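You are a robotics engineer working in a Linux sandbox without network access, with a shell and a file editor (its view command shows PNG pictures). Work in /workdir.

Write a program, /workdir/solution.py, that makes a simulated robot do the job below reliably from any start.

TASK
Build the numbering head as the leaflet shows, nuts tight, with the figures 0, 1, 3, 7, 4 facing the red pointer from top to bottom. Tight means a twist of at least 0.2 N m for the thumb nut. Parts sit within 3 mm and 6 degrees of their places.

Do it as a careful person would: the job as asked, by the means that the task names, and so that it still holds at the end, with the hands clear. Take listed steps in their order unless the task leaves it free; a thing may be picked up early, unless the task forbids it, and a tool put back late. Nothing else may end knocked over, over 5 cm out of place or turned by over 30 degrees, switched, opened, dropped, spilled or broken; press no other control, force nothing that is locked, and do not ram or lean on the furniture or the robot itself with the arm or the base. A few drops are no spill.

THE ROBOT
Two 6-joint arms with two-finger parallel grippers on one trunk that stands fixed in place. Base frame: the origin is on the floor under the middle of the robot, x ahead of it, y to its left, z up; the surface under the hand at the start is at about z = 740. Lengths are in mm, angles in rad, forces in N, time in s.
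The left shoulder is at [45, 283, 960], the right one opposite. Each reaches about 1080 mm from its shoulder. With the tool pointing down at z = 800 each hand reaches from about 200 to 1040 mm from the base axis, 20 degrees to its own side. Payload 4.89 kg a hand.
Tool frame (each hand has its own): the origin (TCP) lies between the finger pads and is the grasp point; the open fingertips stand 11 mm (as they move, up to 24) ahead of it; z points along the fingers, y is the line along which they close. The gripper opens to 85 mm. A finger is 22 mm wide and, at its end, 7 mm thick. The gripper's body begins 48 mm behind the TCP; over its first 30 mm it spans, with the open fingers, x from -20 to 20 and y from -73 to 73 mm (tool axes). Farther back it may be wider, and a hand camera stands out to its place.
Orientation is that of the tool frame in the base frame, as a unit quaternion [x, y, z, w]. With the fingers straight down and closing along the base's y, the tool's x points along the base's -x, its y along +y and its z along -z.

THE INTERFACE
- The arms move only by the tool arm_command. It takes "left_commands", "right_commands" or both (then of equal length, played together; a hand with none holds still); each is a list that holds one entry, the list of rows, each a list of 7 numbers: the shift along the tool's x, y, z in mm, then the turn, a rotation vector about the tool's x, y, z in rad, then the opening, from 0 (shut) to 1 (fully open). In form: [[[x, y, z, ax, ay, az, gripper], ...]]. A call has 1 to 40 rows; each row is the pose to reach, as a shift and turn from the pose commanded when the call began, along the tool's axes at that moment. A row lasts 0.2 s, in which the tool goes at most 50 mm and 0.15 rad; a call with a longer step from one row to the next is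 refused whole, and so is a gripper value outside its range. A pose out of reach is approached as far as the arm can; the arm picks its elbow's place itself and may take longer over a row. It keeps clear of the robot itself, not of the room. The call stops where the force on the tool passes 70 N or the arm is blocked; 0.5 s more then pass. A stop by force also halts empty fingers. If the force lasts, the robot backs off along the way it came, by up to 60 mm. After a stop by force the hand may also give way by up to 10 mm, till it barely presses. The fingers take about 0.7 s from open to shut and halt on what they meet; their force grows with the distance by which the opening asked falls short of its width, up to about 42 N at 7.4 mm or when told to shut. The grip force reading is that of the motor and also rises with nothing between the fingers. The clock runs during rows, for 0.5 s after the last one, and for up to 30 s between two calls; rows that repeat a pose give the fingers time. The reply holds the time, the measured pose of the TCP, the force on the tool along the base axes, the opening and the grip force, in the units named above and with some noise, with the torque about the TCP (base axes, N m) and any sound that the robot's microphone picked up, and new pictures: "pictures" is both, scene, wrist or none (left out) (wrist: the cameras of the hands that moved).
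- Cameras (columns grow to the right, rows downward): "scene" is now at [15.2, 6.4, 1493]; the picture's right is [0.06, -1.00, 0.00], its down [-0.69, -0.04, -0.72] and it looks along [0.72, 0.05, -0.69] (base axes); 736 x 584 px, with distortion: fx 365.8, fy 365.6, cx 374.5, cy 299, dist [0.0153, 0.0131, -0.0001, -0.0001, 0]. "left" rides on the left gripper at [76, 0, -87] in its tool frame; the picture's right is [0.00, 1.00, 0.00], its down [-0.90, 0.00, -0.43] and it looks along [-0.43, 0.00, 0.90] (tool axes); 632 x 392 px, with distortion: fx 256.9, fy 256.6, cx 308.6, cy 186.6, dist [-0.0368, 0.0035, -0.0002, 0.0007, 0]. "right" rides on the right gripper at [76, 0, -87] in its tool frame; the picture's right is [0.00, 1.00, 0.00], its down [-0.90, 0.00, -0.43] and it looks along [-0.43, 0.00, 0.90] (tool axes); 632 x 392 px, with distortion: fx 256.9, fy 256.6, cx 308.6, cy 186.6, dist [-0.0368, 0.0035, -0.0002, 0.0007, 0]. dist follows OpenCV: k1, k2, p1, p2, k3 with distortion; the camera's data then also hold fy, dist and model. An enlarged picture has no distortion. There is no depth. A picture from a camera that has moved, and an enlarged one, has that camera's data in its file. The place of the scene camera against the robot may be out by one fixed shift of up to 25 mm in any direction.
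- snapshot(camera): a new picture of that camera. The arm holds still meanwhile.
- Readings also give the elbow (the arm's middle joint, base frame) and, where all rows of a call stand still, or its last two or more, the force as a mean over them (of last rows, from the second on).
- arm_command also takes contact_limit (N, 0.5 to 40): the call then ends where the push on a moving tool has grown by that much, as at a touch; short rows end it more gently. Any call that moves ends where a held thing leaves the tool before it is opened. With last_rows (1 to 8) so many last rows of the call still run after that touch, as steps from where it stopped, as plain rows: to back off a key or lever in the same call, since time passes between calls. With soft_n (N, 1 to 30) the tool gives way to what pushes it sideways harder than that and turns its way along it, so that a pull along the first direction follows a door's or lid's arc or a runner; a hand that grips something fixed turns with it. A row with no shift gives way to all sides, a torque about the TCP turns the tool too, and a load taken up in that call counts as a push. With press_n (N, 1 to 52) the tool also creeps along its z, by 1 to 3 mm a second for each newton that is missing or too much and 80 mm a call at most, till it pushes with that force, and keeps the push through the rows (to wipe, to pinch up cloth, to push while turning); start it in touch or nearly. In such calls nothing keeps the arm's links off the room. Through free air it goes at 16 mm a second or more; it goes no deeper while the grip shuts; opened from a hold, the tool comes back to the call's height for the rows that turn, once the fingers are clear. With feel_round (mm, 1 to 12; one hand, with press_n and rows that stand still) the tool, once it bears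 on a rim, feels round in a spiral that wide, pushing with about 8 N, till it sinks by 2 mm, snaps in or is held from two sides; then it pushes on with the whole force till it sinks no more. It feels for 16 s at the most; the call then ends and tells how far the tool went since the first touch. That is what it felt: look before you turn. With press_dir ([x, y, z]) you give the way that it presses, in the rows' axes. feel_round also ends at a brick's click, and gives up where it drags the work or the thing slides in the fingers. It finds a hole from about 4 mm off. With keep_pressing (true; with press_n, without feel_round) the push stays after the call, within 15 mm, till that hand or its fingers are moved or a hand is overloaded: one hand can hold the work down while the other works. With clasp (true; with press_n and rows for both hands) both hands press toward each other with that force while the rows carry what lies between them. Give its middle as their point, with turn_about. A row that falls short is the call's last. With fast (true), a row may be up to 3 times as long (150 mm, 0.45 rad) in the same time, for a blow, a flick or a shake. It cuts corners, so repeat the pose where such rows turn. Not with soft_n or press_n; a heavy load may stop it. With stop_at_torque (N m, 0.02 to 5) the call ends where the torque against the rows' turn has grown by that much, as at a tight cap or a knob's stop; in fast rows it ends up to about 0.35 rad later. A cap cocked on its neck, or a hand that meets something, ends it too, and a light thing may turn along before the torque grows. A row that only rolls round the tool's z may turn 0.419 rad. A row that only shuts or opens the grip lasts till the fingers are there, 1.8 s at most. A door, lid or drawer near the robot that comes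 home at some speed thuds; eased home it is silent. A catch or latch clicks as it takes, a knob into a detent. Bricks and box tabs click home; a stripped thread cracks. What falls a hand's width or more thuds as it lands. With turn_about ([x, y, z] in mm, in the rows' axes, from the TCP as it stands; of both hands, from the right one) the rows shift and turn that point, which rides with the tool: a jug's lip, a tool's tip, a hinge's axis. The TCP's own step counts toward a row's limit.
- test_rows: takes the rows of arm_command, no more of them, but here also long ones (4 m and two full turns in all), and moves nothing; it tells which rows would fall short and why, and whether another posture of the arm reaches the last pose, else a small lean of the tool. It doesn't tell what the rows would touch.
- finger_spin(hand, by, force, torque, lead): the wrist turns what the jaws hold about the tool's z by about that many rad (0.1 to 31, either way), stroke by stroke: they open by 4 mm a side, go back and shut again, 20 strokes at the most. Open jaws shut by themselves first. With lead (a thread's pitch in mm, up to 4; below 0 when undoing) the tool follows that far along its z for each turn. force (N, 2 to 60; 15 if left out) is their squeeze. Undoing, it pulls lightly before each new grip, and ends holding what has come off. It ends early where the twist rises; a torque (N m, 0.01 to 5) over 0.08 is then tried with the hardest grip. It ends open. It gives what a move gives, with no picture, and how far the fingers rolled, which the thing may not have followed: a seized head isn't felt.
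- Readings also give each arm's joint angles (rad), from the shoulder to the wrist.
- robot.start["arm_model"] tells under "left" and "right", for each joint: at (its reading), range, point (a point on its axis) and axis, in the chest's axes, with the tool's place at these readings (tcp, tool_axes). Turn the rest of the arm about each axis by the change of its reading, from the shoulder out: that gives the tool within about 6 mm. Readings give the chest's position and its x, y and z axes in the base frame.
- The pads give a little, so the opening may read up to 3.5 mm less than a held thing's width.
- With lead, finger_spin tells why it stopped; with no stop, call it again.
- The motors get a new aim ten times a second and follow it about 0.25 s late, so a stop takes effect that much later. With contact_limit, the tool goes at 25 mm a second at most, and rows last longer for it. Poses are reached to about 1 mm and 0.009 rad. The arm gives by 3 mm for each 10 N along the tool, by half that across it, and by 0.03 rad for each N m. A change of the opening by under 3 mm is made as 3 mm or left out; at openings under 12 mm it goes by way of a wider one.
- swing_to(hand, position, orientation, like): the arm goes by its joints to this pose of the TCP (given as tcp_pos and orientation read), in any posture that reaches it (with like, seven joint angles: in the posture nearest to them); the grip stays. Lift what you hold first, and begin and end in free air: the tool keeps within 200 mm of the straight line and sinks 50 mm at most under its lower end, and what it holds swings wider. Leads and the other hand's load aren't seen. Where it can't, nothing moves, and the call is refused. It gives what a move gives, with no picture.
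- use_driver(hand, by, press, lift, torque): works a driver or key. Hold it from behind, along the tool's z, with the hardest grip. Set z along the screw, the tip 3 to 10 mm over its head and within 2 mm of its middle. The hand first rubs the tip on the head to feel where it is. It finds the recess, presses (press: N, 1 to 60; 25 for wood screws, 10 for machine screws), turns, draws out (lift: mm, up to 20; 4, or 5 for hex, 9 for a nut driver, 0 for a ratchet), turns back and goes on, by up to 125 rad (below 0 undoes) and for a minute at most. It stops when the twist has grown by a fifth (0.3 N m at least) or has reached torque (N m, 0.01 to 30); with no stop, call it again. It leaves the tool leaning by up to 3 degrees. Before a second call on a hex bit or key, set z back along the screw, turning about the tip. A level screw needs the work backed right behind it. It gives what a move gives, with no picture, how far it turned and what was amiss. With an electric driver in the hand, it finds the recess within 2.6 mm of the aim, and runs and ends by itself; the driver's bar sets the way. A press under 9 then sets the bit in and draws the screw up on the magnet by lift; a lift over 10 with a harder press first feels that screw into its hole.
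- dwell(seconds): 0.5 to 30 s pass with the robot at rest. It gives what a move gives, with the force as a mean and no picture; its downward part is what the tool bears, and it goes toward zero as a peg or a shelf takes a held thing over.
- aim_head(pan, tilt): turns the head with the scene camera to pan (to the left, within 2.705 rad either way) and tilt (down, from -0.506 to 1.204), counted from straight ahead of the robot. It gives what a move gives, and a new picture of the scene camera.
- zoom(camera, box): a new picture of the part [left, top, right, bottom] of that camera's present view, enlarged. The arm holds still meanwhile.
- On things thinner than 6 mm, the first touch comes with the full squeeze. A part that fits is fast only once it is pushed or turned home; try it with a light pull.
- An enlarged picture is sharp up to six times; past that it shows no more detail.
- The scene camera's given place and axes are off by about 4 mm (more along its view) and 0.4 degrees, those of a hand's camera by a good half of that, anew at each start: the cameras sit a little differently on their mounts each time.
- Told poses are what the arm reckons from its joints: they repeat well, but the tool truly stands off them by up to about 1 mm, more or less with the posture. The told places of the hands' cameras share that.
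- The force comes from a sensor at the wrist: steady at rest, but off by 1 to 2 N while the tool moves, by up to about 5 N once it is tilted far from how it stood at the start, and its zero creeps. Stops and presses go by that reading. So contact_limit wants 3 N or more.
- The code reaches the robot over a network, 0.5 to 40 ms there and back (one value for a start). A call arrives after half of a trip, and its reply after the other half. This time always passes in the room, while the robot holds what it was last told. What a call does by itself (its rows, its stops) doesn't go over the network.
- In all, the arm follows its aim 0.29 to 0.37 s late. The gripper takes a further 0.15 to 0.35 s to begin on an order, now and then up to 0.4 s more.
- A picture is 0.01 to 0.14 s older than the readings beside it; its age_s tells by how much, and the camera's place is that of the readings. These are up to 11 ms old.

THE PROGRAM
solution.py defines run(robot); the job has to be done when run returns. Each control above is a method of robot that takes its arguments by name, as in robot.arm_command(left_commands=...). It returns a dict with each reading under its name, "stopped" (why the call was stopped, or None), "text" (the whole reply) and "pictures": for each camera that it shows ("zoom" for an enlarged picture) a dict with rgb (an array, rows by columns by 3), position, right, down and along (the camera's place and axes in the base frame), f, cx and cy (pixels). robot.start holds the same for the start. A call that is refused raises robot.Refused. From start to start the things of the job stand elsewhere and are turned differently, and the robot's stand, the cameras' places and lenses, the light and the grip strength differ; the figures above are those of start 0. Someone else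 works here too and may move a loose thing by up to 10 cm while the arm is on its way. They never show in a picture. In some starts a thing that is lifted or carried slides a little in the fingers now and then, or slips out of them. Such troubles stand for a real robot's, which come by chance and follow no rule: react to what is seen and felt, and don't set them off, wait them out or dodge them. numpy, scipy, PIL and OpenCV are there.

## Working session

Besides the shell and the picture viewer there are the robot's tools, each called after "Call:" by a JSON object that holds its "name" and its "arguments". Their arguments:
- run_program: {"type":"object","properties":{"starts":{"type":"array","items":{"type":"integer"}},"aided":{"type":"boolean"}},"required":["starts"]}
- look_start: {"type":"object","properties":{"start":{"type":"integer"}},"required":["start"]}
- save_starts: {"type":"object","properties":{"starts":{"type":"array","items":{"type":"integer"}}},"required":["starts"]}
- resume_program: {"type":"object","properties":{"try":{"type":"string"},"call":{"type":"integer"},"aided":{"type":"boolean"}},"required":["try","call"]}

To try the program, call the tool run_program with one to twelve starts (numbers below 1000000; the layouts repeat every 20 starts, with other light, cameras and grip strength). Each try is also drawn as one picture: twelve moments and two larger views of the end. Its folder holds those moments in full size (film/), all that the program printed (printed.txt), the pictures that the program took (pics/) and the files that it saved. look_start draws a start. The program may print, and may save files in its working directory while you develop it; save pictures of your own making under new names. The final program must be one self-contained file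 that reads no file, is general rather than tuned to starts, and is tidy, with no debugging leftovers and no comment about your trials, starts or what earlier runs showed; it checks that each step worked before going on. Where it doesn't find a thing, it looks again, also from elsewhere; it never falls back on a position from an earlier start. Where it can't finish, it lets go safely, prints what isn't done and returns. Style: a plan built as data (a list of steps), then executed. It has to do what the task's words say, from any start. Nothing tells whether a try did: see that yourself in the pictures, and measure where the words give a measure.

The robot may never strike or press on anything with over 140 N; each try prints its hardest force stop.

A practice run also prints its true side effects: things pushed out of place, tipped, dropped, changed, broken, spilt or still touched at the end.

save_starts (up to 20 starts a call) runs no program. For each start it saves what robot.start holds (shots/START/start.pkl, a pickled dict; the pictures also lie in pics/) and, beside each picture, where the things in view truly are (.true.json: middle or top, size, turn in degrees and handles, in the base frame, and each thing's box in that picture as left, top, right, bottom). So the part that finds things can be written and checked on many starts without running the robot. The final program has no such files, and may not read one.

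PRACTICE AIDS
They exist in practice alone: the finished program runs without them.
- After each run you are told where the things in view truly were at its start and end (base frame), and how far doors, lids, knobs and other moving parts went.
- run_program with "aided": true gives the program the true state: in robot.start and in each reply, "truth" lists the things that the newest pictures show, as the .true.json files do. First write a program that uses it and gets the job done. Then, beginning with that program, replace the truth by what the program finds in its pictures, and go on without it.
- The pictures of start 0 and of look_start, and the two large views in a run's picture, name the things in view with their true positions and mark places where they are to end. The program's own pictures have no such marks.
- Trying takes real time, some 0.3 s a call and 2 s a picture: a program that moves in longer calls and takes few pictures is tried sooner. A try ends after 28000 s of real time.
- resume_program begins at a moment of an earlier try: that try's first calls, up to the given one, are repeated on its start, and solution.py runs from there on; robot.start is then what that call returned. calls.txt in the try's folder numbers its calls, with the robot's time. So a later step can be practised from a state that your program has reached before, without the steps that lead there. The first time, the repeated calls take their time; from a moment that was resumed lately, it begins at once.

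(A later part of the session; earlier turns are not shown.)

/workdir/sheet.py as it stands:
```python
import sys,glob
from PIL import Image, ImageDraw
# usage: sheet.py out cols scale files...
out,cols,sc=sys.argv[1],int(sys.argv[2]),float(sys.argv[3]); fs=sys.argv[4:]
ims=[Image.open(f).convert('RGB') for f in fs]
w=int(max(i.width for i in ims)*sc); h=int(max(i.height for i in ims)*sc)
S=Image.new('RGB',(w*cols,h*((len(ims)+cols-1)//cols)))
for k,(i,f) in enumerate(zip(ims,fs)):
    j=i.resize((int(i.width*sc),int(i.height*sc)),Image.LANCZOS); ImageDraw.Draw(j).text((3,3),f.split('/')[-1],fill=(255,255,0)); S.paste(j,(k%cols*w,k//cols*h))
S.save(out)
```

Call:
{"name": "run_program", "arguments": {"starts": [1,3,4,6,8,10,12,13,15,19]}}

```text
start 1: the program ran to its end; ended at 905 s after 441 calls; force stops 0; side effects: none; picture: runs/035_start1/film.png
truly, at the start (base frame, mm): numbering head base middle [850.0, -42.0, 805.0], turned -100.0 degrees; spacer ring middle [717.0, -270.0, 758.0], turned -91.0 degrees; figure disc middle [844.0, 90.0, 746.0], turned -28.0 degrees; spacer ring middle [777.0, -271.0, 758.0], turned -91.0 degrees; figure disc middle [727.0, 260.0, 746.0], turned 82.0 degrees; spacer ring middle [837.0, -272.0, 758.0], turned -91.0 degrees; figure disc middle [901.0, 213.0, 746.0], turned 34.0 degrees; spacer ring middle [897.0, -273.0, 758.0], turned -91.0 degrees; figure disc middle [879.0, 300.0, 746.0], turned -143.0 degrees; spacer ring middle [957.0, -274.0, 758.0], turned -91.0 degrees; figure disc middle [844.0, 411.0, 746.0], turned 117.0 degrees; distance sleeve middle [921.0, -158.0, 795.0], turned -96.0 degrees; top cheek middle [819.0, -153.0, 744.0], turned 96.0 degrees; thumb nut middle [1038.0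, -416.0, 747.0], turned -56.0 degrees; thumb nut middle [1026.0, -294.0, 747.0], turned -4.0 degrees
truly, at the end (base frame, mm): numbering head base middle [799.0, -61.0, 805.0], turned -95.0 degrees; spacer ring middle [784.0, -60.0, 778.0], turned -130.0 degrees; figure disc middle [785.0, -60.0, 787.0], turned 17.0 degrees; spacer ring middle [785.0, -60.0, 760.0], turned -95.0 degrees; figure disc middle [785.0, -60.0, 769.0], turned 122.0 degrees; spacer ring middle [785.0, -60.0, 796.0], turned 149.0 degrees; figure disc middle [901.0, 213.0, 746.0], turned 34.0 degrees; spacer ring middle [817.0, -86.0, 760.0], turned -96.0 degrees; figure disc middle [879.0, 300.0, 746.0], turned -143.0 degrees; spacer ring middle [957.0, -274.0, 758.0], turned -91.0 degrees; figure disc middle [785.0, -60.0, 805.0], turned 95.0 degrees; distance sleeve middle [921.0, -158.0, 795.0], turned -96.0 degrees; top cheek middle [819.0, -152.0, 744.0], turned 95.0 degrees; thumb nut middle [1038.0, -416.0, 747.0], turned -56.0 degrees; thumb nut middle [1026.0, -294.0, 747.0], turned -4.0 degrees
put on the ring under figure 4: let go on purpose
put on the disc with figure 4: let go on purpose
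put on the ring under figure 7: let go on purpose
put on the disc with figure 7: let go on purpose
put on the ring under figure 3: let go on purpose
put on the ring under figure 3: the spacer ring isn't where it was
put on the disc with figure 3: let go on purpose
put on the ring under figure 1: let go on purpose
put on the ring under figure 1: the post slipped out of the fingers
put on the ring under figure 1: the figure disc can't be turned where it is
put on the ring under figure 1: the figure disc can't be turned where it is
put on the ring under figure 1: the figure disc can't be turned where it is
put on the ring under figure 1: the figure disc can't be turned where it is
put on the ring under figure 1: the figure disc can't be turned where it is
Not done: put on the ring under figure 1; put on the disc with figure 1; put on the ring under figure 0; put on the disc with figure 0; put on the sleeve; check the top disc; put on the top cheek; put on the rear nut; tighten the rear nut; put on the front nut; tighten the front nut

start 3: the program ran to its end; ended at 304 s after 99 calls; force stops 0; side effects: none; picture: runs/035_start3/film.png
truly, at the start (base frame, mm): numbering head base middle [900.0, 110.0, 805.0], turned 93.0 degrees; spacer ring middle [776.0, -177.0, 758.0], turned -112.0 degrees; figure disc middle [856.0, -49.0, 746.0], turned -83.0 degrees; spacer ring middle [832.0, -199.0, 758.0], turned -112.0 degrees; figure disc middle [831.0, 489.0, 746.0], turned 41.0 degrees; spacer ring middle [887.0, -221.0, 758.0], turned -112.0 degrees; figure disc middle [855.0, 243.0, 746.0], turned 35.0 degrees; spacer ring middle [943.0, -244.0, 758.0], turned -112.0 degrees; figure disc middle [868.0, 378.0, 746.0], turned 100.0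 degrees; spacer ring middle [999.0, -266.0, 758.0], turned -112.0 degrees; figure disc middle [984.0, 448.0, 746.0], turned -87.0 degrees; distance sleeve middle [949.0, -85.0, 795.0], turned -98.0 degrees; top cheek middle [717.0, 88.0, 744.0], turned -151.0 degrees; thumb nut middle [828.0, -359.0, 747.0], turned -147.0 degrees; thumb nut middle [764.0, -102.0, 747.0], turned -109.0 degrees
truly, at the end (base frame, mm): numbering head base middle [876.0, 117.0, 805.0], turned 85.0 degrees; spacer ring middle [776.0, -177.0, 758.0], turned -112.0 degrees; figure disc middle [856.0, -49.0, 746.0], turned -83.0 degrees; spacer ring middle [832.0, -199.0, 758.0], turned -112.0 degrees; figure disc middle [831.0, 489.0, 746.0], turned 41.0 degrees; spacer ring middle [887.0, -221.0, 758.0], turned -112.0 degrees; figure disc middle [855.0, 243.0, 746.0], turned 35.0 degrees; spacer ring middle [943.0, -244.0, 758.0], turned -112.0 degrees; figure disc middle [868.0, 378.0, 746.0], turned 100.0 degrees; spacer ring middle [999.0, -266.0, 758.0], turned -112.0 degrees; figure disc middle [984.0, 448.0, 746.0], turned -87.0 degrees; distance sleeve middle [949.0, -85.0, 795.0], turned -98.0 degrees; top cheek middle [717.0, 88.0, 744.0], turned -151.0 degrees; thumb nut middle [828.0, -359.0, 747.0], turned -147.0 degrees; thumb nut middle [764.0, -102.0, 747.0], turned -109.0 degrees
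put on the ring under figure 4: the spacer ring isn't where it was
put on the ring under figure 4: the spacer ring isn't where it was
put on the ring under figure 4: the spacer ring isn't where it was
put on the ring under figure 4: the spacer ring isn't where it was
put on the ring under figure 4: the spacer ring isn't where it was
put on the ring under figure 4: the spacer ring isn't where it was
put on the ring under figure 4: the spacer ring isn't where it was
Not done: put on the ring under figure 4; put on the disc with figure 4; put on the ring under figure 7; put on the disc with figure 7; put on the ring under figure 3; put on the disc with figure 3; put on the ring under figure 1; put on the disc with figure 1; put on the ring under figure 0; put on the disc with figure 0; put on the sleeve; check the top disc; put on the top cheek; put on the rear nut; tighten the rear nut; put on the front nut; tighten the front nut

start 4: the program ran to its end; ended at 1565 s after 701 calls; force stops 0; side effects: none; picture: runs/035_start4/film.png
truly, at the start (base frame, mm): numbering head base middle [790.0, -7.0, 805.0], turned 110.0 degrees; spacer ring middle [787.0, -244.0, 758.0], turned -89.0 degrees; figure disc middle [747.0, 494.0, 746.0], turned -117.0 degrees; spacer ring middle [847.0, -243.0, 758.0], turned -89.0 degrees; figure disc middle [761.0, 338.0, 746.0], turned -179.0 degrees; spacer ring middle [907.0, -242.0, 758.0], turned -89.0 degrees; figure disc middle [718.0, 219.0, 746.0], turned -121.0 degrees; spacer ring middle [967.0, -242.0, 758.0], turned -89.0 degrees; figure disc middle [892.0, 511.0, 746.0], turned -24.0 degrees; spacer ring middle [1027.0, -241.0, 758.0], turned -89.0 degrees; figure disc middle [805.0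, 262.0, 746.0], turned -135.0 degrees; distance sleeve middle [813.0, -142.0, 795.0], turned -75.0 degrees; top cheek middle [938.0, -335.0, 744.0], turned -62.0 degrees; thumb nut middle [915.0, -117.0, 747.0], turned -91.0 degrees; thumb nut middle [805.0, -342.0, 747.0], turned -10.0 degrees
truly, at the end (base frame, mm): numbering head base middle [790.0, -7.0, 805.0], turned 110.0 degrees; spacer ring middle [803.0, -3.0, 760.0], turned 95.0 degrees; figure disc middle [803.0, -3.0, 769.0], turned -33.0 degrees; spacer ring middle [803.0, -3.0, 778.0], turned -101.0 degrees; figure disc middle [803.0, -3.0, 787.0], turned -142.0 degrees; spacer ring middle [803.0, -3.0, 832.0], turned -154.0 degrees; figure disc middle [733.0, 48.0, 757.0], turned 20.0 degrees; spacer ring middle [803.0, -3.0, 796.0], turned -89.0 degrees; figure disc middle [803.0, -3.0, 823.0], turned 74.0 degrees; figure disc middle [803.0, -2.0, 805.0], turned 2.0 degrees; distance sleeve middle [814.0, -142.0, 795.0], turned -76.0 degrees; top cheek middle [938.0, -335.0, 744.0], turned -62.0 degrees; thumb nut middle [915.0, -117.0, 747.0], turned -91.0 degrees; thumb nut middle [805.0, -342.0, 747.0], turned -10.0 degrees
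put on the ring under figure 4: let go on purpose
put on the disc with figure 4: let go on purpose
put on the ring under figure 7: let go on purpose
put on the disc with figure 7: let go on purpose
put on the ring under figure 3: let go on purpose
put on the ring under figure 3: the spacer ring slipped out of the fingers
put on the disc with figure 3: let go on purpose
put on the ring under figure 1: let go on purpose
put on the disc with figure 1: let go on purpose
put on the ring under figure 0: let go on purpose
put on the disc with figure 0: let go on purpose
put on the disc with figure 0: the figure disc can't be taken
put on the disc with figure 0: the figure disc can't be taken
put on the disc with figure 0: the figure disc can't be taken
put on the disc with figure 0: the figure disc can't be taken
put on the disc with figure 0: the figure disc can't be taken
put on the disc with figure 0: the figure disc can't be taken
Not done: put on the disc with figure 0; put on the sleeve; check the top disc; put on the top cheek; put on the rear nut; tighten the rear nut; put on the front nut; tighten the front nut

start 6: the program ran to its end; ended at 654 s after 329 calls; force stops 0; side effects: none; picture: runs/035_start6/film.png
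truly, at the start (base frame, mm): numbering head base middle [760.0, -130.0, 805.0], turned 99.0 degrees; spacer ring middle [698.0, -271.0, 758.0], turned -89.0 degrees; figure disc middle [869.0, 34.0, 746.0], turned -90.0 degrees; spacer ring middle [758.0, -270.0, 758.0], turned -89.0 degrees; figure disc middle [785.0, 143.0, 746.0], turned -56.0 degrees; spacer ring middle [818.0, -270.0, 758.0], turned -89.0 degrees; figure disc middle [864.0, 282.0, 746.0], turned 116.0 degrees; spacer ring middle [878.0, -269.0, 758.0], turned -89.0 degrees; figure disc middle [711.0, 313.0, 746.0], turned -112.0 degrees; spacer ring middle [938.0, -268.0, 758.0], turned -89.0 degrees; figure disc middle [1016.0, 323.0, 746.0], turned -51.0 degrees; distance sleeve middle [878.0, -101.0, 795.0], turned -94.0 degrees; top cheek middle [769.0, 7.0, 744.0], turned -99.0 degrees; thumb nut middle [640.0, -340.0, 747.0], turned 74.0 degrees; thumb nut middle [801.0, -372.0, 747.0], turned 91.0 degrees; spacer board middle [818.0, -270.0, 748.0], turned -89.0 degrees
truly, at the end (base frame, mm): 
put on the ring under figure 4: let go on purpose
put on the disc with figure 4: the figure disc slipped out of the fingers
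put on the disc with figure 4: let go on purpose
put on the ring under figure 7: let go on purpose
put on the disc with figure 7: let go on purpose
put on the ring under figure 3: let go on purpose
put on the ring under figure 3: the figure disc can't be turned where it is
put on the disc with figure 3: let go on purpose
put on the disc with figure 3: the figure disc can't be turned where it is
put on the disc with figure 3: the figure disc can't be turned where it is
put on the disc with figure 3: the figure disc can't be turned where it is
put on the disc with figure 3: the figure disc can't be turned where it is
put on the disc with figure 3: the figure disc can't be turned where it is
put on the disc with figure 3: the figure disc can't be turned where it is
Not done: put on the disc with figure 3; put on the ring under figure 1; put on the disc with figure 1; put on the ring under figure 0; put on the disc with figure 0; put on the sleeve; check the top disc; put on the top cheek; put on the rear nut; tighten the rear nut; put on the front nut; tighten the front nut

start 8: the program ran to its end; ended at 1916 s after 863 calls; force stops 0; side effects: none; picture: runs/035_start8/film.png
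truly, at the start (base frame, mm): numbering head base middle [807.0, 50.0, 805.0], turned -79.0 degrees; spacer ring middle [791.0, -223.0, 758.0], turned -87.0 degrees; figure disc middle [715.0, 316.0, 746.0], turned -132.0 degrees; spacer ring middle [851.0, -220.0, 758.0], turned -87.0 degrees; figure disc middle [667.0, 50.0, 746.0], turned 121.0 degrees; spacer ring middle [911.0, -217.0, 758.0], turned -87.0 degrees; figure disc middle [764.0, 191.0, 746.0], turned 160.0 degrees; spacer ring middle [971.0, -213.0, 758.0], turned -87.0 degrees; figure disc middle [772.0, 401.0, 746.0], turned -126.0 degrees; spacer ring middle [1031.0, -210.0, 758.0], turned -87.0 degrees; figure disc middle [630.0, 323.0, 746.0], turned -161.0 degrees; distance sleeve middle [827.0, -108.0, 795.0], turned -70.0 degrees; top cheek middle [668.0, -149.0, 744.0], turned -58.0 degrees; thumb nut middle [725.0, -81.0, 747.0], turned -154.0 degrees; thumb nut middle [718.0, -290.0, 747.0], turned 37.0 degrees; peg stand middle [827.0, -108.0, 755.0], turned -70.0 degrees
truly, at the end (base frame, mm): numbering head base middle [808.0, 50.0, 805.0], turned -79.0 degrees; spacer ring middle [794.0, 48.0, 760.0], turned -57.0 degrees; figure disc middle [794.0, 48.0, 841.0], turned -78.0 degrees; spacer ring middle [793.0, 48.0, 778.0], turned 88.0 degrees; figure disc middle [794.0, 48.0, 769.0], turned 137.0 degrees; figure disc middle [794.0, 48.0, 787.0], turned 31.0 degrees; figure disc middle [794.0, 47.0, 805.0], turned 173.0 degrees; figure disc middle [794.0, 47.0, 823.0], turned -115.0 degrees; distance sleeve middle [847.0, 59.0, 803.0], turned -114.0 degrees; top cheek middle [820.0, 53.0, 852.0], turned -80.0 degrees; thumb nut middle [934.0, -96.0, 753.0], turned 55.0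 degrees; thumb nut middle [847.0, 58.0, 863.0], turned -64.0 degrees
put on the ring under figure 4: let go on purpose
put on the disc with figure 4: the figure disc isn't where it was
put on the disc with figure 4: let go on purpose
put on the ring under figure 7: let go on purpose
put on the disc with figure 7: let go on purpose
put on the ring under figure 3: let go on purpose
put on the disc with figure 3: let go on purpose
put on the ring under figure 1: let go on purpose
put on the disc with figure 1: the figure disc slipped out of the fingers
put on the ring under figure 0: let go on purpose
put on the disc with figure 0: let go on purpose
put on the sleeve: let go on purpose
put on the top cheek: let go on purpose
put on the rear nut: the thumb nut slipped out of the fingers
put on the rear nut: let go on purpose
put on the rear nut: the thumb nut isn't where it was
put on the front nut: the thumb nut isn't where it was
put on the front nut: the thumb nut isn't where it was
put on the front nut: the thumb nut isn't where it was
put on the front nut: the thumb nut isn't where it was
put on the front nut: the thumb nut isn't where it was
put on the front nut: the thumb nut isn't where it was
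put on the front nut: the thumb nut isn't where it was
Not done: put on the front nut; tighten the front nut

start 10: the program ran to its end; ended at 1798 s after 714 calls; force stops 0; side effects: none; picture: runs/035_start10/film.png
truly, at the start (base frame, mm): numbering head base middle [733.0, 27.0, 805.0], turned 90.0 degrees; spacer ring middle [749.0, -223.0, 758.0], turned -79.0 degrees; figure disc middle [793.0, 284.0, 746.0], turned 57.0 degrees; spacer ring middle [808.0, -211.0, 758.0], turned -79.0 degrees; figure disc middle [861.0, 409.0, 746.0], turned 25.0 degrees; spacer ring middle [867.0, -200.0, 758.0], turned -79.0 degrees; figure disc middle [953.0, 411.0, 746.0], turned -75.0 degrees; spacer ring middle [925.0, -188.0, 758.0], turned -79.0 degrees; figure disc middle [878.0, 492.0, 746.0], turned -84.0 degrees; spacer ring middle [984.0, -177.0, 758.0], turned -79.0 degrees; figure disc middle [717.0, 189.0, 746.0], turned 119.0 degrees; distance sleeve middle [895.0, -25.0, 795.0], turned -79.0 degrees; top cheek middle [868.0, 192.0, 744.0], turned 41.0 degrees; thumb nut middle [1027.0, -306.0, 747.0], turned 50.0 degrees; thumb nut middle [719.0, -86.0, 747.0], turned -155.0 degrees; spacer board middle [867.0, -200.0, 748.0], turned -79.0 degrees
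truly, at the end (base frame, mm): numbering head base middle [733.0, 27.0, 805.0], turned 90.0 degrees; spacer ring middle [747.0, 27.0, 760.0], turned 136.0 degrees; figure disc middle [747.0, 27.0, 805.0], turned -18.0 degrees; spacer ring middle [747.0, 27.0, 778.0], turned -79.0 degrees; figure disc middle [747.0, 27.0, 787.0], turned -162.0 degrees; spacer ring middle [747.0, 27.0, 796.0], turned -67.0 degrees; figure disc middle [747.0, 27.0, 823.0], turned 54.0 degrees; spacer ring middle [747.0, 28.0, 814.0], turned -90.0 degrees; figure disc middle [747.0, 27.0, 841.0], turned 90.0 degrees; spacer ring middle [747.0, 27.0, 832.0], turned -73.0 degrees; figure disc middle [747.0, 28.0, 769.0], turned -54.0 degrees; distance sleeve middle [693.0, 28.0, 803.0], turned -109.0 degrees; top cheek middle [720.0, 27.0, 851.0], turned 90.0 degrees; thumb nut middle [747.0, 27.0, 862.0], turned -6.0 degrees; thumb nut middle [693.0, 28.0, 863.0], turned 174.0 degrees
put on the ring under figure 4: let go on purpose
put on the disc with figure 4: let go on purpose
put on the ring under figure 7: let go on purpose
put on the disc with figure 7: the figure disc isn't where it was
put on the disc with figure 7: let go on purpose
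put on the ring under figure 3: let go on purpose
put on the disc with figure 3: let go on purpose
put on the ring under figure 1: let go on purpose
put on the disc with figure 1: let go on purpose
put on the ring under figure 0: let go on purpose
put on the disc with figure 0: let go on purpose
put on the sleeve: let go on purpose
put on the top cheek: let go on purpose
put on the rear nut: let go on purpose
put on the front nut: let go on purpose
The numbering head is built and both nuts are tight.

start 12: the program ran to its end; ended at 4227 s after 1572 calls; force stops 0; side effects: none; picture: runs/035_start12/film.png
truly, at the start (base frame, mm): numbering head base middle [789.0, 65.0, 805.0], turned -7.0 degrees; spacer ring middle [645.0, -190.0, 758.0], turned -90.0 degrees; figure disc middle [728.0, 296.0, 746.0], turned 29.0 degrees; spacer ring middle [705.0, -189.0, 758.0], turned -90.0 degrees; figure disc middle [667.0, 517.0, 746.0], turned 82.0 degrees; spacer ring middle [765.0, -189.0, 758.0], turned -90.0 degrees; figure disc middle [862.0, 321.0, 746.0], turned 100.0 degrees; spacer ring middle [825.0, -189.0, 758.0], turned -90.0 degrees; figure disc middle [783.0, 186.0, 746.0], turned -39.0 degrees; spacer ring middle [885.0, -189.0, 758.0], turned -90.0 degrees; figure disc middle [814.0, 552.0, 746.0], turned -15.0 degrees; distance sleeve middle [756.0, -104.0, 795.0], turned -65.0 degrees; top cheek middle [679.0, 88.0, 744.0], turned -156.0 degrees; thumb nut middle [790.0, -326.0, 747.0], turned -4.0 degrees; thumb nut middle [1062.0, -199.0, 747.0], turned -152.0 degrees; spacer board middle [765.0, -189.0, 748.0], turned -90.0 degrees
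truly, at the end (base frame, mm): numbering head base middle [789.0, 65.0, 805.0], turned -7.0 degrees; spacer ring middle [691.0, -116.0, 752.0], turned -93.0 degrees; figure disc middle [787.0, 52.0, 769.0], turned -151.0 degrees; spacer ring middle [787.0, 52.0, 760.0], turned -167.0 degrees; figure disc middle [787.0, 51.0, 805.0], turned -115.0 degrees; spacer ring middle [787.0, 51.0, 778.0], turned 127.0 degrees; figure disc middle [787.0, 51.0, 823.0], turned -43.0 degrees; spacer ring middle [787.0, 52.0, 814.0], turned -111.0 degrees; figure disc middle [788.0, 52.0, 787.0], turned 100.0 degrees; spacer ring middle [787.0, 51.0, 796.0], turned -134.0 degrees; figure disc middle [815.0, 550.0, 746.0], turned -17.0 degrees; distance sleeve middle [755.0, -104.0, 795.0], turned -65.0 degrees; top cheek middle [679.0, 88.0, 744.0], turned -156.0 degrees; thumb nut middle [790.0, -326.0, 747.0], turned -4.0 degrees; thumb nut middle [1062.0, -199.0, 747.0], turned -152.0 degrees
put on the ring under figure 4: let go on purpose
put on the ring under figure 4: the spacer ring isn't where it was
put on the disc with figure 4: let go on purpose
put on the ring under figure 7: let go on purpose
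put on the disc with figure 7: let go on purpose
put on the ring under figure 3: let go on purpose
put on the ring under figure 3: the spacer ring isn't where it was
put on the disc with figure 3: the figure disc slipped out of the fingers
put on the disc with figure 3: the figure disc slipped out of the fingers
put on the ring under figure 1: the spacer ring isn't where it was
put on the ring under figure 1: the spacer ring isn't where it was
put on the ring under figure 1: the spacer ring isn't where it was
put on the ring under figure 1: let go on purpose
put on the disc with figure 1: let go on purpose
put on the ring under figure 0: no spacer ring is found
put on the ring under figure 0: no spacer ring is found
put on the ring under figure 0: the spacer ring isn't where it was
put on the ring under figure 0: the spacer ring isn't where it was
put on the ring under figure 0: no spacer ring is found
put on the ring under figure 0: no spacer ring is found
put on the ring under figure 0: the spacer ring isn't where it was
Not done: put on the ring under figure 0; put on the disc with figure 0; put on the sleeve; check the top disc; put on the top cheek; put on the rear nut; tighten the rear nut; put on the front nut; tighten the front nut

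start 13: the program ran to its end; ended at 1763 s after 736 calls; force stops 0; side effects: none; picture: runs/035_start13/film.png
truly, at the start (base frame, mm): numbering head base middle [817.0, 73.0, 805.0], turned 108.0 degrees; spacer ring middle [745.0, -235.0, 758.0], turned -104.0 degrees; figure disc middle [690.0, 43.0, 746.0], turned 150.0 degrees; spacer ring middle [803.0, -249.0, 758.0], turned -104.0 degrees; figure disc middle [732.0, 425.0, 746.0], turned -26.0 degrees; spacer ring middle [861.0, -264.0, 758.0], turned -104.0 degrees; figure disc middle [887.0, 279.0, 746.0], turned -17.0 degrees; spacer ring middle [919.0, -279.0, 758.0], turned -104.0 degrees; figure disc middle [740.0, 211.0, 746.0], turned 28.0 degrees; spacer ring middle [977.0, -293.0, 758.0], turned -104.0 degrees; figure disc middle [895.0, 420.0, 746.0], turned 84.0 degrees; distance sleeve middle [901.0, -129.0, 795.0], turned -82.0 degrees; top cheek middle [828.0, -76.0, 744.0], turned 17.0 degrees; thumb nut middle [1086.0, -189.0, 747.0], turned -170.0 degrees; thumb nut middle [746.0, -109.0, 747.0], turned -156.0 degrees; spacer board middle [861.0, -264.0, 748.0], turned -104.0 degrees
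truly, at the end (base frame, mm): numbering head base middle [817.0, 73.0, 805.0], turned 108.0 degrees; spacer ring middle [830.0, 77.0, 760.0], turned -105.0 degrees; figure disc middle [830.0, 77.0, 769.0], turned -34.0 degrees; spacer ring middle [830.0, 77.0, 778.0], turned -105.0 degrees; figure disc middle [830.0, 77.0, 787.0], turned -144.0 degrees; spacer ring middle [830.0, 77.0, 796.0], turned -106.0 degrees; figure disc middle [830.0, 77.0, 805.0], turned 1.0 degrees; spacer ring middle [831.0, 77.0, 814.0], turned -21.0 degrees; figure disc middle [830.0, 77.0, 841.0], turned 109.0 degrees; spacer ring middle [830.0, 77.0, 832.0], turned 124.0 degrees; figure disc middle [830.0, 77.0, 823.0], turned 73.0 degrees; distance sleeve middle [779.0, 60.0, 803.0], turned -63.0 degrees; top cheek middle [804.0, 69.0, 851.0], turned -71.0 degrees; thumb nut middle [830.0, 77.0, 862.0], turned 147.0 degrees; thumb nut middle [779.0, 60.0, 863.0], turned 162.0 degrees
put on the ring under figure 4: let go on purpose
put on the disc with figure 4: let go on purpose
put on the ring under figure 7: let go on purpose
put on the disc with figure 7: let go on purpose
put on the ring under figure 3: let go on purpose
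put on the disc with figure 3: let go on purpose
put on the ring under figure 1: let go on purpose
put on the disc with figure 1: let go on purpose
put on the ring under figure 0: let go on purpose
put on the disc with figure 0: let go on purpose
put on the sleeve: let go on purpose
put on the top cheek: let go on purpose
put on the rear nut: let go on purpose
put on the front nut: let go on purpose
The numbering head is built and both nuts are tight.

start 15: the program ran to its end; ended at 378 s after 160 calls; force stops 0; side effects: none; picture: runs/035_start15/film.png
truly, at the start (base frame, mm): numbering head base middle [738.0, -63.0, 805.0], turned 112.0 degrees; spacer ring middle [740.0, -344.0, 758.0], turned -96.0 degrees; figure disc middle [872.0, -30.0, 746.0], turned -158.0 degrees; spacer ring middle [800.0, -350.0, 758.0], turned -96.0 degrees; figure disc middle [744.0, 105.0, 746.0], turned -116.0 degrees; spacer ring middle [860.0, -356.0, 758.0], turned -96.0 degrees; figure disc middle [852.0, 378.0, 746.0], turned 174.0 degrees; spacer ring middle [919.0, -362.0, 758.0], turned -96.0 degrees; figure disc middle [836.0, 177.0, 746.0], turned 38.0 degrees; spacer ring middle [979.0, -368.0, 758.0], turned -96.0 degrees; figure disc middle [708.0, 229.0, 746.0], turned 168.0 degrees; distance sleeve middle [883.0, -161.0, 795.0], turned -62.0 degrees; top cheek middle [667.0, -349.0, 744.0], turned 178.0 degrees; thumb nut middle [1085.0, -389.0, 747.0], turned 30.0 degrees; thumb nut middle [786.0, -218.0, 747.0], turned -90.0 degrees; spacer board middle [860.0, -356.0, 748.0], turned -96.0 degrees
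truly, at the end (base frame, mm): numbering head base middle [738.0, -63.0, 805.0], turned 112.0 degrees; spacer ring middle [751.0, -58.0, 760.0], turned -99.0 degrees; figure disc middle [872.0, -30.0, 746.0], turned -158.0 degrees; spacer ring middle [784.0, -94.0, 760.0], turned -92.0 degrees; figure disc middle [744.0, 105.0, 746.0], turned -116.0 degrees; spacer ring middle [860.0, -356.0, 758.0], turned -96.0 degrees; figure disc middle [852.0, 378.0, 746.0], turned 174.0 degrees; spacer ring middle [919.0, -362.0, 758.0], turned -96.0 degrees; figure disc middle [836.0, 177.0, 746.0], turned 38.0 degrees; spacer ring middle [979.0, -368.0, 758.0], turned -96.0 degrees; figure disc middle [751.0, -58.0, 769.0], turned -35.0 degrees; distance sleeve middle [883.0, -161.0, 795.0], turned -62.0 degrees; top cheek middle [667.0, -349.0, 744.0], turned 178.0 degrees; thumb nut middle [1085.0, -389.0, 747.0], turned 30.0 degrees; thumb nut middle [786.0, -218.0, 747.0], turned -90.0 degrees
put on the ring under figure 4: let go on purpose
put on the disc with figure 4: let go on purpose
put on the ring under figure 7: let go on purpose
put on the ring under figure 7: the figure disc can't be turned where it is
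put on the ring under figure 7: the figure disc can't be turned where it is
put on the ring under figure 7: the figure disc can't be turned where it is
put on the ring under figure 7: the figure disc can't be turned where it is
put on the ring under figure 7: the figure disc can't be turned where it is
put on the ring under figure 7: the figure disc can't be turned where it is
Not done: put on the ring under figure 7; put on the disc with figure 7; put on the ring under figure 3; put on the disc with figure 3; put on the ring under figure 1; put on the disc with figure 1; put on the ring under figure 0; put on the disc with figure 0; put on the sleeve; check the top disc; put on the top cheek; put on the rear nut; tighten the rear nut; put on the front nut; tighten the front nut

start 19: the program ran to its end; ended at 1583 s after 708 calls; force stops 0; side effects: none; picture: runs/035_start19/film.png
truly, at the start (base frame, mm): numbering head base middle [738.0, -29.0, 805.0], turned -102.0 degrees; spacer ring middle [756.0, -310.0, 758.0], turned -88.0 degrees; figure disc middle [870.0, -92.0, 746.0], turned -108.0 degrees; spacer ring middle [816.0, -307.0, 758.0], turned -88.0 degrees; figure disc middle [952.0, 270.0, 746.0], turned -1.0 degrees; spacer ring middle [876.0, -305.0, 758.0], turned -88.0 degrees; figure disc middle [827.0, 191.0, 746.0], turned -80.0 degrees; spacer ring middle [936.0, -302.0, 758.0], turned -88.0 degrees; figure disc middle [872.0, 424.0, 746.0], turned 28.0 degrees; spacer ring middle [996.0, -300.0, 758.0], turned -88.0 degrees; figure disc middle [770.0, 302.0, 746.0], turned -111.0 degrees; distance sleeve middle [876.0, -205.0, 795.0], turned -90.0 degrees; top cheek middle [933.0, -445.0, 744.0], turned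 56.0 degrees; thumb nut middle [712.0, -176.0, 747.0], turned -148.0 degrees; thumb nut middle [799.0, -139.0, 747.0], turned 97.0 degrees; spacer board middle [876.0, -305.0, 748.0], turned -88.0 degrees
truly, at the end (base frame, mm): numbering head base middle [738.0, -29.0, 805.0], turned -101.0 degrees; spacer ring middle [724.0, -26.0, 760.0], turned -94.0 degrees; figure disc middle [725.0, -26.0, 805.0], turned 151.0 degrees; spacer ring middle [724.0, -26.0, 778.0], turned -125.0 degrees; figure disc middle [724.0, -26.0, 841.0], turned -102.0 degrees; spacer ring middle [724.0, -26.0, 796.0], turned -122.0 degrees; figure disc middle [724.0, -26.0, 787.0], turned 7.0 degrees; spacer ring middle [724.0, -26.0, 814.0], turned -32.0 degrees; figure disc middle [724.0, -26.0, 823.0], turned -138.0 degrees; figure disc middle [724.0, -26.0, 769.0], turned 115.0 degrees; distance sleeve middle [777.0, -37.0, 803.0], turned -78.0 degrees; top cheek middle [751.0, -32.0, 852.0], turned -101.0 degrees; thumb nut middle [777.0, -37.0, 863.0], turned -72.0 degrees; thumb nut middle [807.0, -114.0, 750.0], turned 118.0 degrees
put on the ring under figure 4: let go on purpose
put on the disc with figure 4: let go on purpose
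put on the ring under figure 7: let go on purpose
put on the disc with figure 7: let go on purpose
put on the ring under figure 3: let go on purpose
put on the disc with figure 3: let go on purpose
put on the ring under figure 1: let go on purpose
put on the disc with figure 1: let go on purpose
put on the ring under figure 0: let go on purpose
put on the ring under figure 0: the spacer ring slipped out of the fingers
put on the disc with figure 0: the figure disc slipped out of the fingers
put on the disc with figure 0: let go on purpose
put on the sleeve: let go on purpose
put on the top cheek: let go on purpose
put on the rear nut: let go on purpose
put on the front nut: let go on purpose
put on the front nut: the thumb nut isn't where it was
put on the front nut: the thumb nut isn't where it was
put on the front nut: the thumb nut isn't where it was
put on the front nut: the thumb nut isn't where it was
put on the front nut: the thumb nut isn't where it was
put on the front nut: the thumb nut isn't where it was
Not done: put on the front nut; tighten the front nut
```

```bash
cd /workdir && awk '$1>=20 && $1<=60' runs/035_start3/log.txt | cut -c1-600; python3 sheet.py /tmp/a.jpg 3 1.0 $(ls runs/035_start3/fit_*_part.jpg | head -3)
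```

```text
21 t57 base base[901.39 107.34 743.98] y2.8 a[ 0.1 -0.1] 0.75
23 t63 base base[902.33 110.43 744.91] y2.9 a[-0.1  0.2] 0.76
23 t63 eye error [-1.77 -0.86  4.8 ]
23 t63 head shift [-34.94 -11.87  -5.31]
29 t70 base base[905.66 108.9  748.88] y2.8 a[-0.1  0.2] 0.44
29 t70 survey base[905.66 108.9  748.88] y2.8 a[-0.1  0.2] leaflet[1058.81  188.    872.16] y0.0 a[-50.8   0. ] board[ 873.41 -229.58  744.  ] y-21.9 a[0. 0.] disc[842.22 242.06 746.5 ] y13.8 a[0. 0.] disc[856.96 379.99 746.5 ] y10.6 a[0. 0.] disc[975.9  451.45 746.5 ] y0.6 a[0. 0.] disc[819.66 493.16 746.5 ] y21.2 a[0. 0.] disc[842.36 -54.8  746.5 ] y7.5 a[0. 0.] ring[ 930.02 -252.31  758.5 ] y-21.9 a[0. 0.] ring[ 986.79 -275.1   758.5 ] y-21.9 a[0. 0.] ring[ 816.68 -206.78  758.5 ] y-21.9 a[0. 0.] ring[ 873.41 -229.58  758.5 ] y-21.9 a[0. 0.] ring[ 760.04 -184.07  758.5 ] y-21.9 a[0. 0.] nut
29 t70 STEP bring the base within reach
33 t84 base base[900.09 109.4  749.84] y3.2 a[-0.1  0.2] 0.75
35 t90 grip [-0.51 -0.3   0.64] 8.10 [0.1, -2.8, 0.0]
39 t95 base base[876.75 115.99 749.78] y-4.8 a[-0.2  0.1] 0.75
39 t95 STEP put on the ring under figure 4
39 t95 grasp left [ 760.6  -184.29  776.34   -0.38    0.16] 44 True
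42 t102 plain nut[ 775.18 -177.46  754.54] y-22.8 a[-0.1  0.4] 0.52 any nut[ 775.12 -177.48  754.59] y-1.7 a[-0.   0.5] 0.53
42 t102 part nut[ 775.18 -177.46  754.54] y-22.8 a[0. 0.] 0.52
42 t102 TROUBLE the spacer ring isn't where it was
48 t119 base base[864.8  113.7  749.17] y-5.2 a[-0.1 -0.2] 0.61
48 t119 survey base[864.8  113.7  749.17] y-5.2 a[-0.1 -0.2] leaflet[1058.81  188.    872.16] y0.0 a[-50.8   0. ] board[ 873.3  -229.57  744.  ] y-21.9 a[0. 0.] disc[842.06 242.07 746.5 ] y13.7 a[0. 0.] disc[856.85 379.91 746.5 ] y10.6 a[0. 0.] disc[819.61 493.23 746.5 ] y20.5 a[0. 0.] disc[975.8  451.36 746.5 ] y0.2 a[0. 0.] disc[842.29 -54.73 746.5 ] y7.6 a[0. 0.] ring[ 929.93 -252.26  758.5 ] y-21.9 a[0. 0.] ring[ 986.67 -275.11  758.5 ] y-21.9 a[0. 0.] ring[ 816.57 -206.76  758.5 ] y-21.9 a[0. 0.] ring[ 759.93 -184.03  758.5 ] y-21.9 a[0. 0.] ring[ 873.27 -229.51  758.5 ] y-21.9 a[0. 0.] n
48 t119 grasp right [ 812.93 -205.3   776.17   -0.38    0.47] 44 True
52 t133 plain nut[ 831.95 -199.49  753.88] y-22.0 a[ 0.1 -0.1] 0.46 any nut[ 837.91 -201.28  760.19] y167.6 a[-54.9  16.3] 0.48
52 t133 part nut[ 831.95 -199.49  753.88] y-22.0 a[0. 0.] 0.46
52 t133 TROUBLE the spacer ring isn't where it was
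58 t148 base base[864.69 113.7  749.22] y-5.2 a[-0.1 -0.2] 0.61
58 t148 survey base[864.69 113.7  749.22] y-5.2 a[-0.1 -0.2] leaflet[1056.81  188.    872.16] y0.0 a[-50.8   0. ] board[ 873.44 -229.58  744.  ] y-21.9 a[0. 0.] disc[842.17 242.01 746.5 ] y13.9 a[0. 0.] disc[856.98 379.96 746.5 ] y10.7 a[0. 0.] disc[975.94 451.45 746.5 ] y0.5 a[0. 0.] disc[819.71 493.12 746.5 ] y21.1 a[0. 0.] disc[842.37 -54.78 746.5 ] y7.5 a[0. 0.] ring[ 930.03 -252.31  758.5 ] y-21.9 a[0. 0.] ring[ 816.69 -206.77  758.5 ] y-21.9 a[0. 0.] ring[ 986.84 -275.11  758.5 ] y-21.9 a[0. 0.] ring[ 873.37 -229.57  758.5 ] y-21.9 a[0. 0.] ring[ 760.03 -184.05  758.5 ] y-21.9 a[0. 0.] n
58 t148 grasp right [ 869.73 -228.11  776.17   -0.38    0.47] 44 True
```

View /tmp/a.jpg

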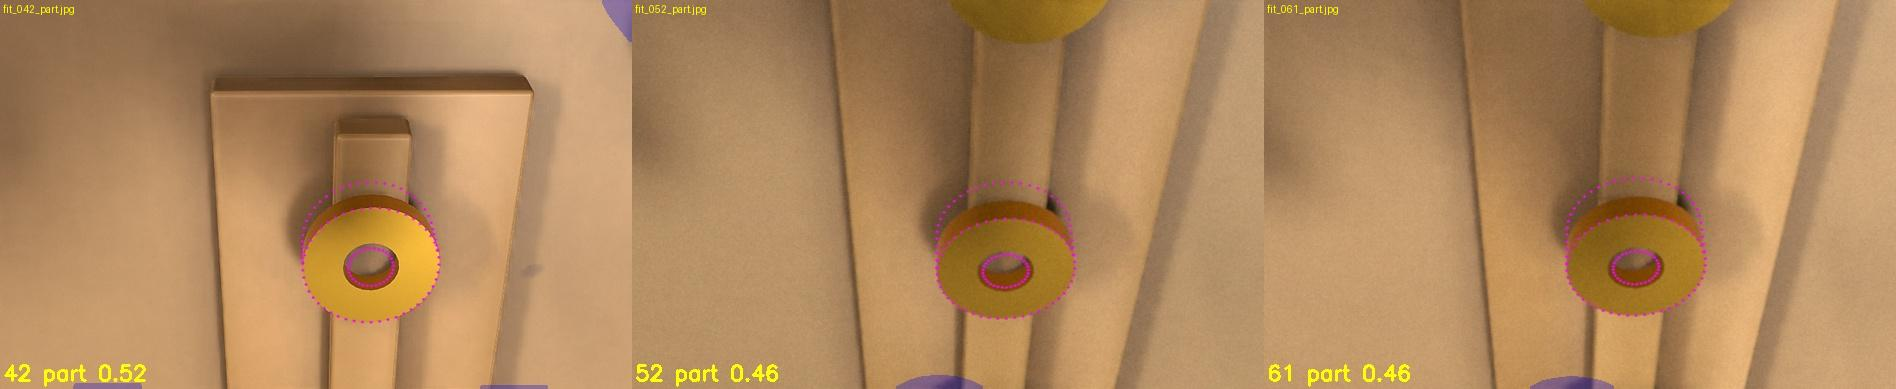

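```bash
cd /workdir && awk '$1<=29' runs/035_start3/log.txt | cut -c1-160; ls runs/035_start3/fit_0[0-2]*; grep -h "head shift" runs/0[12]*_start3/log.txt runs/0*_start23/log.txt runs/0*_start43/log.txt; python3 sheet.py /tmp/a.jpg 3 0.85 $(ls runs/035_start3/fit_*_base.jpg | head -1) runs/035_start3/fit_029_base.jpg runs/035_start3/fit_048_base.jpg;  for d in runs/018_* runs/020_* runs/034_* runs/035_*; do echo $d $(grep -m1 " base base" $d/log.txt | awk '{print $NF}') $(grep -h "head shift" $d/log.txt | cut -d' ' -f5-) $(grep -B1 -m1 survey $d/log.txt | head -1 | awk '{print $NF}'); done
```

```text
0 t0 STEP find the base and the parts
7 t7 base base[936.83 120.38 755.01] y2.9 a[0.1 0.1] 0.43
10 t31 base base[899.41 110.63 752.88] y3.2 a[-0.1  0.2] 0.88
12 t34 base base[901.09 109.77 753.12] y3.2 a[0.2 0.1] 0.81
14 t40 base base[898.54 109.89 749.69] y3.2 a[-0.1 -0.2] 0.73
14 t40 eye error [ 0.75  1.48 -2.9 ]
19 t54 base base[903.34 108.96 743.69] y2.8 a[0.1 0.1] 0.77
21 t57 base base[901.39 107.34 743.98] y2.8 a[ 0.1 -0.1] 0.75
23 t63 base base[902.33 110.43 744.91] y2.9 a[-0.1  0.2] 0.76
23 t63 eye error [-1.77 -0.86  4.8 ]
23 t63 head shift [-34.94 -11.87  -5.31]
29 t70 base base[905.66 108.9  748.88] y2.8 a[-0.1  0.2] 0.44
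29 t70 survey base[905.66 108.9  748.88] y2.8 a[-0.1  0.2] leaflet[1058.81  188.    872.16] y0.0 a[-50.8   0. ] board[ 873.41 -229.58  744.  ] y-21.9 a[0. 0.] d
29 t70 STEP bring the base within reach
runs/035_start3/fit_007_base.jpg
runs/035_start3/fit_010_base.jpg
runs/035_start3/fit_012_base.jpg
runs/035_start3/fit_014_base.jpg
runs/035_start3/fit_019_base.jpg
runs/035_start3/fit_021_base.jpg
runs/035_start3/fit_023_base.jpg
runs/035_start3/fit_029_base.jpg
runs/018_start29 0.45 [-20.28 -15.7 -0.42] 0.61
runs/018_start30 0.69 [ -1.34 -13.38 -9.39] 0.70
runs/018_start31 0.70 [-16.04 8.95 -9.47] 0.70
runs/018_start32 0.83 [ -2.79 -13.95 -15.18] 0.70
runs/018_start33 0.50 [-18.49 -16.44 0.63] 0.67
runs/018_start36 0.84 [-15.91 -22.95 -15.35] 0.83
runs/018_start37 0.84 [-13.52 12.18 -4.75] 0.85
runs/018_start39 0.82 [ -6.21 -10.99 -7.12] 0.82
runs/018_start40 0.75 [ 5.97 11.38 -9.16] 0.75
runs/018_start78 0.64 [ 0.18 12.99 -1.82] 0.64
runs/020_start14 0.87 [-18.98 3.13 -6.67] 0.86
runs/020_start20 0.79 [12.09 -1.34 -9.93] 0.80
runs/020_start29 0.75 [-11.95 -15.86 -7.85] 0.75
runs/020_start41 0.77 [ 1.44 -1.88 -11.96] 0.78
runs/020_start42 0.78 [-13.46 -0.88 -11.7 ] 0.79
runs/020_start46 0.85 [ -8.77 11.74 -12.87] 0.87
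runs/020_start47 0.81 [ 4.47 -3.13 -11.98] 0.82
runs/020_start49 0.77 [ 3.24 14.26 -6.55] 0.77
runs/020_start50 0.75 [ -0.99 12.77 -11.45] 0.77
runs/020_start51 0.77 [-1.72 -2.58 -5.17] 0.70
runs/034_start0 0.80 [-0.61 1.07 -1.01] 0.80
runs/034_start11 0.76 [-17.61 -11.94 0.85] 0.74
runs/034_start16 0.84 [-18.26 -3.43 -14.49] 0.85
runs/034_start18 0.78 [ -5.94 -4.88 -10.49] 0.78
runs/034_start2 0.76 [-12.74 9.46 -14.52] 0.80
runs/034_start5 0.72 [ -5.33 -13.67 -20.78] 0.74
runs/034_start7 0.78 [ -5.72 -9.6 -15.66] 0.78
runs/034_start9 0.72 [ -3.55 -12.28 -16.63] 0.73
runs/035_start1 0.74 [ 3.56 -0.57 -5.15] 0.73
runs/035_start10 0.70 [-15.47 4.06 -16.56] 0.71
runs/035_start12 0.81 [ -4.61 2.65 -12.67] 0.81
runs/035_start13 0.81 [-7.9 1.32 -7.82] 0.81
runs/035_start15 0.88 [-20.02 11.01 -10.78] 0.88
runs/035_start19 0.80 [ 7.2 -5.75 -12.23] 0.81
runs/035_start3 0.43 [-34.94 -11.87 -5.31] 0.44
runs/035_start4 0.85 [-12.22 -1.3 -6.82] 0.85
runs/035_start6 0.79 [ 4.25 -2.23 -8.66] 0.80
runs/035_start8 0.75 [ -1.21 -16.37 -20.19] 0.77grep: runs/0[12]*_start3/log.txt: No such file or directory
grep: runs/0*_start23/log.txt: No such file or directory
grep: runs/0*_start43/log.txt: No such file or directory
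```

View /tmp/a.jpg

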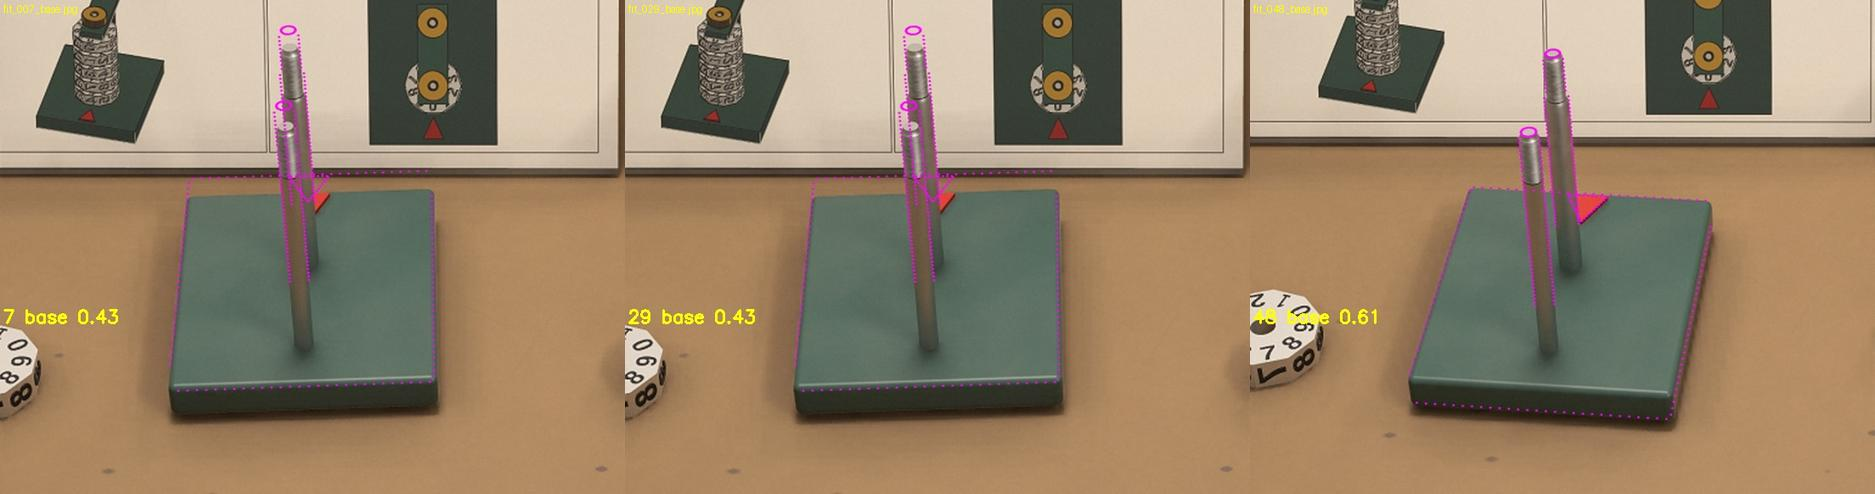

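```bash
cd /workdir && for s in 15 6 1; do echo "== $s"; grep -n "let go" runs/035_start$s/log.txt | tail -1; L=$(grep "let go" runs/035_start$s/log.txt | tail -1 | cut -d' ' -f1); awk -v L=$L '$1>=L-1 && $1<=L+55' runs/035_start$s/log.txt | grep -v "survey\| base base\|read" | cut -c1-200 | head -24; done
```

```text
== 15
74:109 t252 TROUBLE let go on purpose
108 t250 DROP spacer ring 17 18 [781.11 -61.87 913.99  -0.14  -0.  ]
109 t252 TROUBLE let go on purpose
119 t273 seat disc[750.86 -58.31 769.98] y-125.6 a[-0.2  0.1] 0.71 disc[750.97 -57.88 769.5 ] y-122.5 a[0. 0.]
119 t273 TROUBLE the figure disc can't be turned where it is
127 t292 seat disc[751.22 -58.   770.04] y-125.6 a[-0.2  0. ] 0.70 disc[751.15 -57.87 769.5 ] y-122.4 a[0. 0.]
127 t292 TROUBLE the figure disc can't be turned where it is
135 t311 seat disc[751.04 -58.22 769.91] y-125.8 a[-0.1  0.1] 0.71 disc[751.08 -58.1  769.5 ] y-122.5 a[0. 0.]
135 t311 TROUBLE the figure disc can't be turned where it is
143 t330 seat disc[750.99 -58.06 770.04] y-125.7 a[-0.2 -0.1] 0.70 disc[751.05 -57.82 769.5 ] y-122.5 a[0. 0.]
143 t330 TROUBLE the figure disc can't be turned where it is
151 t350 seat disc[751.   -58.1  770.23] y-125.6 a[-0.2  0.1] 0.70 disc[751.01 -57.87 769.5 ] y-122.5 a[0. 0.]
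151 t350 TROUBLE the figure disc can't be turned where it is
159 t370 seat disc[750.92 -58.25 770.17] y-125.8 a[-0.3 -0. ] 0.71 disc[750.95 -57.9  769.5 ] y-122.6 a[0. 0.]
159 t370 TROUBLE the figure disc can't be turned where it is
== 6
194:273 t531 TROUBLE let go on purpose
272 t528 DROP figure disc 15 23 [822.73 -22.51 871.94   2.35   0.16]
273 t531 TROUBLE let go on purpose
282 t548 seat disc[ 773.77 -128.68  787.96] y113.9 a[0.2 0.1] 0.57 disc[ 773.87 -128.65  787.5 ] y116.9 a[0. 0.]
283 t548 seat disc[ 773.95 -128.48  787.33] y113.6 a[-0.5 -0.6] 0.64 disc[ 773.87 -128.65  787.5 ] y116.9 a[0. 0.]
283 t548 TROUBLE the figure disc can't be turned where it is
291 t568 seat disc[ 773.9  -129.13  787.74] y113.9 a[0.3 0.2] 0.57 disc[ 774.01 -129.02  787.5 ] y116.9 a[0. 0.]
292 t568 seat disc[ 774.05 -128.98  787.28] y113.6 a[-0.6 -0.4] 0.64 disc[ 774.01 -129.02  787.5 ] y116.9 a[0. 0.]
292 t568 TROUBLE the figure disc can't be turned where it is
300 t587 seat disc[ 773.93 -128.84  787.72] y113.8 a[-0.  -0.1] 0.57 disc[ 773.98 -128.91  787.5 ] y116.9 a[0. 0.]
301 t587 seat disc[ 774.07 -128.71  787.28] y113.6 a[-0.5 -0.7] 0.63 disc[ 773.98 -128.91  787.5 ] y116.9 a[0. 0.]
301 t587 TROUBLE the figure disc can't be turned where it is
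309 t606 seat disc[ 774.07 -128.89  788.08] y113.9 a[0.4 0.4] 0.56 disc[ 774.21 -128.72  787.5 ] y116.9 a[0. 0.]
310 t606 seat disc[ 774.24 -128.62  787.43] y113.6 a[-0.4 -0.5] 0.63 disc[ 774.21 -128.72  787.5 ] y116.9 a[0. 0.]
310 t606 TROUBLE the figure disc can't be turned where it is
318 t626 seat disc[ 774.05 -128.79  787.85] y113.9 a[0.1 0.1] 0.58 disc[ 774.18 -128.8   787.5 ] y117.0 a[0. 0.]
319 t626 seat disc[ 774.18 -128.7   787.41] y113.5 a[-0.4 -0.5] 0.63 disc[ 774.18 -128.8   787.5 ] y117.0 a[0. 0.]
319 t626 TROUBLE the figure disc can't be turned where it is
327 t645 seat disc[ 774.1  -129.04  788.09] y113.9 a[0.3 0.3] 0.56 disc[ 774.22 -128.87  787.5 ] y116.9 a[0. 0.]
328 t645 seat disc[ 774.24 -128.84  787.52] y113.5 a[-0.6 -0.6] 0.64 disc[ 774.22 -128.87  787.5 ] y116.9 a[0. 0.]
328 t645 TROUBLE the figure disc can't be turned where it is
== 1
234:359 t701 TROUBLE let go on purpose
358 t699 DROP spacer ring 14 15 [842.52 -54.72 914.05   0.    -0.  ]
359 t701 TROUBLE let go on purpose
370 t721 seat ring[811.86 -56.53 815.01] y178.8 a[ 0. -0.] 0.22 ring[812.58 -55.74 814.5 ] y178.8 a[0. 0.]
371 t721 seat ring[812.89 -55.96 830.49] y178.6 a[0.1 0.2] 0.26 ring[812.58 -55.74 814.5 ] y178.8 a[0. 0.]
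374 t726 seat ring[812.22 -55.3  813.3 ] y178.8 a[-0.  -0.1] 0.25 ring[812.63 -55.41 814.5 ] y179.0 a[0. 0.]
375 t726 seat ring[811.42 -54.85 813.58] y178.2 a[-0.3  0.1] 0.39 ring[812.63 -55.41 814.5 ] y179.0 a[0. 0.]
377 t726 seat disc[812.75 -55.96 805.48] y71.0 a[-0.1  0.5] 0.75 disc[812.63 -55.46 805.5 ] y70.9 a[0. 0.]
386 t746 plain nut[834.92 -34.12 819.5 ] y-0.3 a[-0.   0.5] 0.00 any nut[888.68 -16.12 771.75] y179.5 a[-57.    0.9] 0.36
386 t746 part nut[888.68 -16.12 771.75] y179.5 a[-57.    0.9] 0.32
389 t766 part ring[848.22 -79.09 760.59] y0.1 a[0. 0.] 0.92
391 t769 part ring[848.51 -79.4  760.63] y-0.0 a[0. 0.] 0.93
396 t784 grip [-0.15 -0.02  0.35] 8.00 [-0.3, 0.3, 0.3]
397 t787 stopped arm_command stopped in row 3 (right hand): the held thing left the tool; the comma
397 t787 TROUBLE the post slipped out of the fingers
408 t808 seat disc[784.92 -60.89 805.65] y77.3 a[-0.2  0.1] 0.64 disc[784.63 -60.91 805.5 ] y66.7 a[0. 0.]
408 t808 TROUBLE the figure disc can't be turned where it is
```

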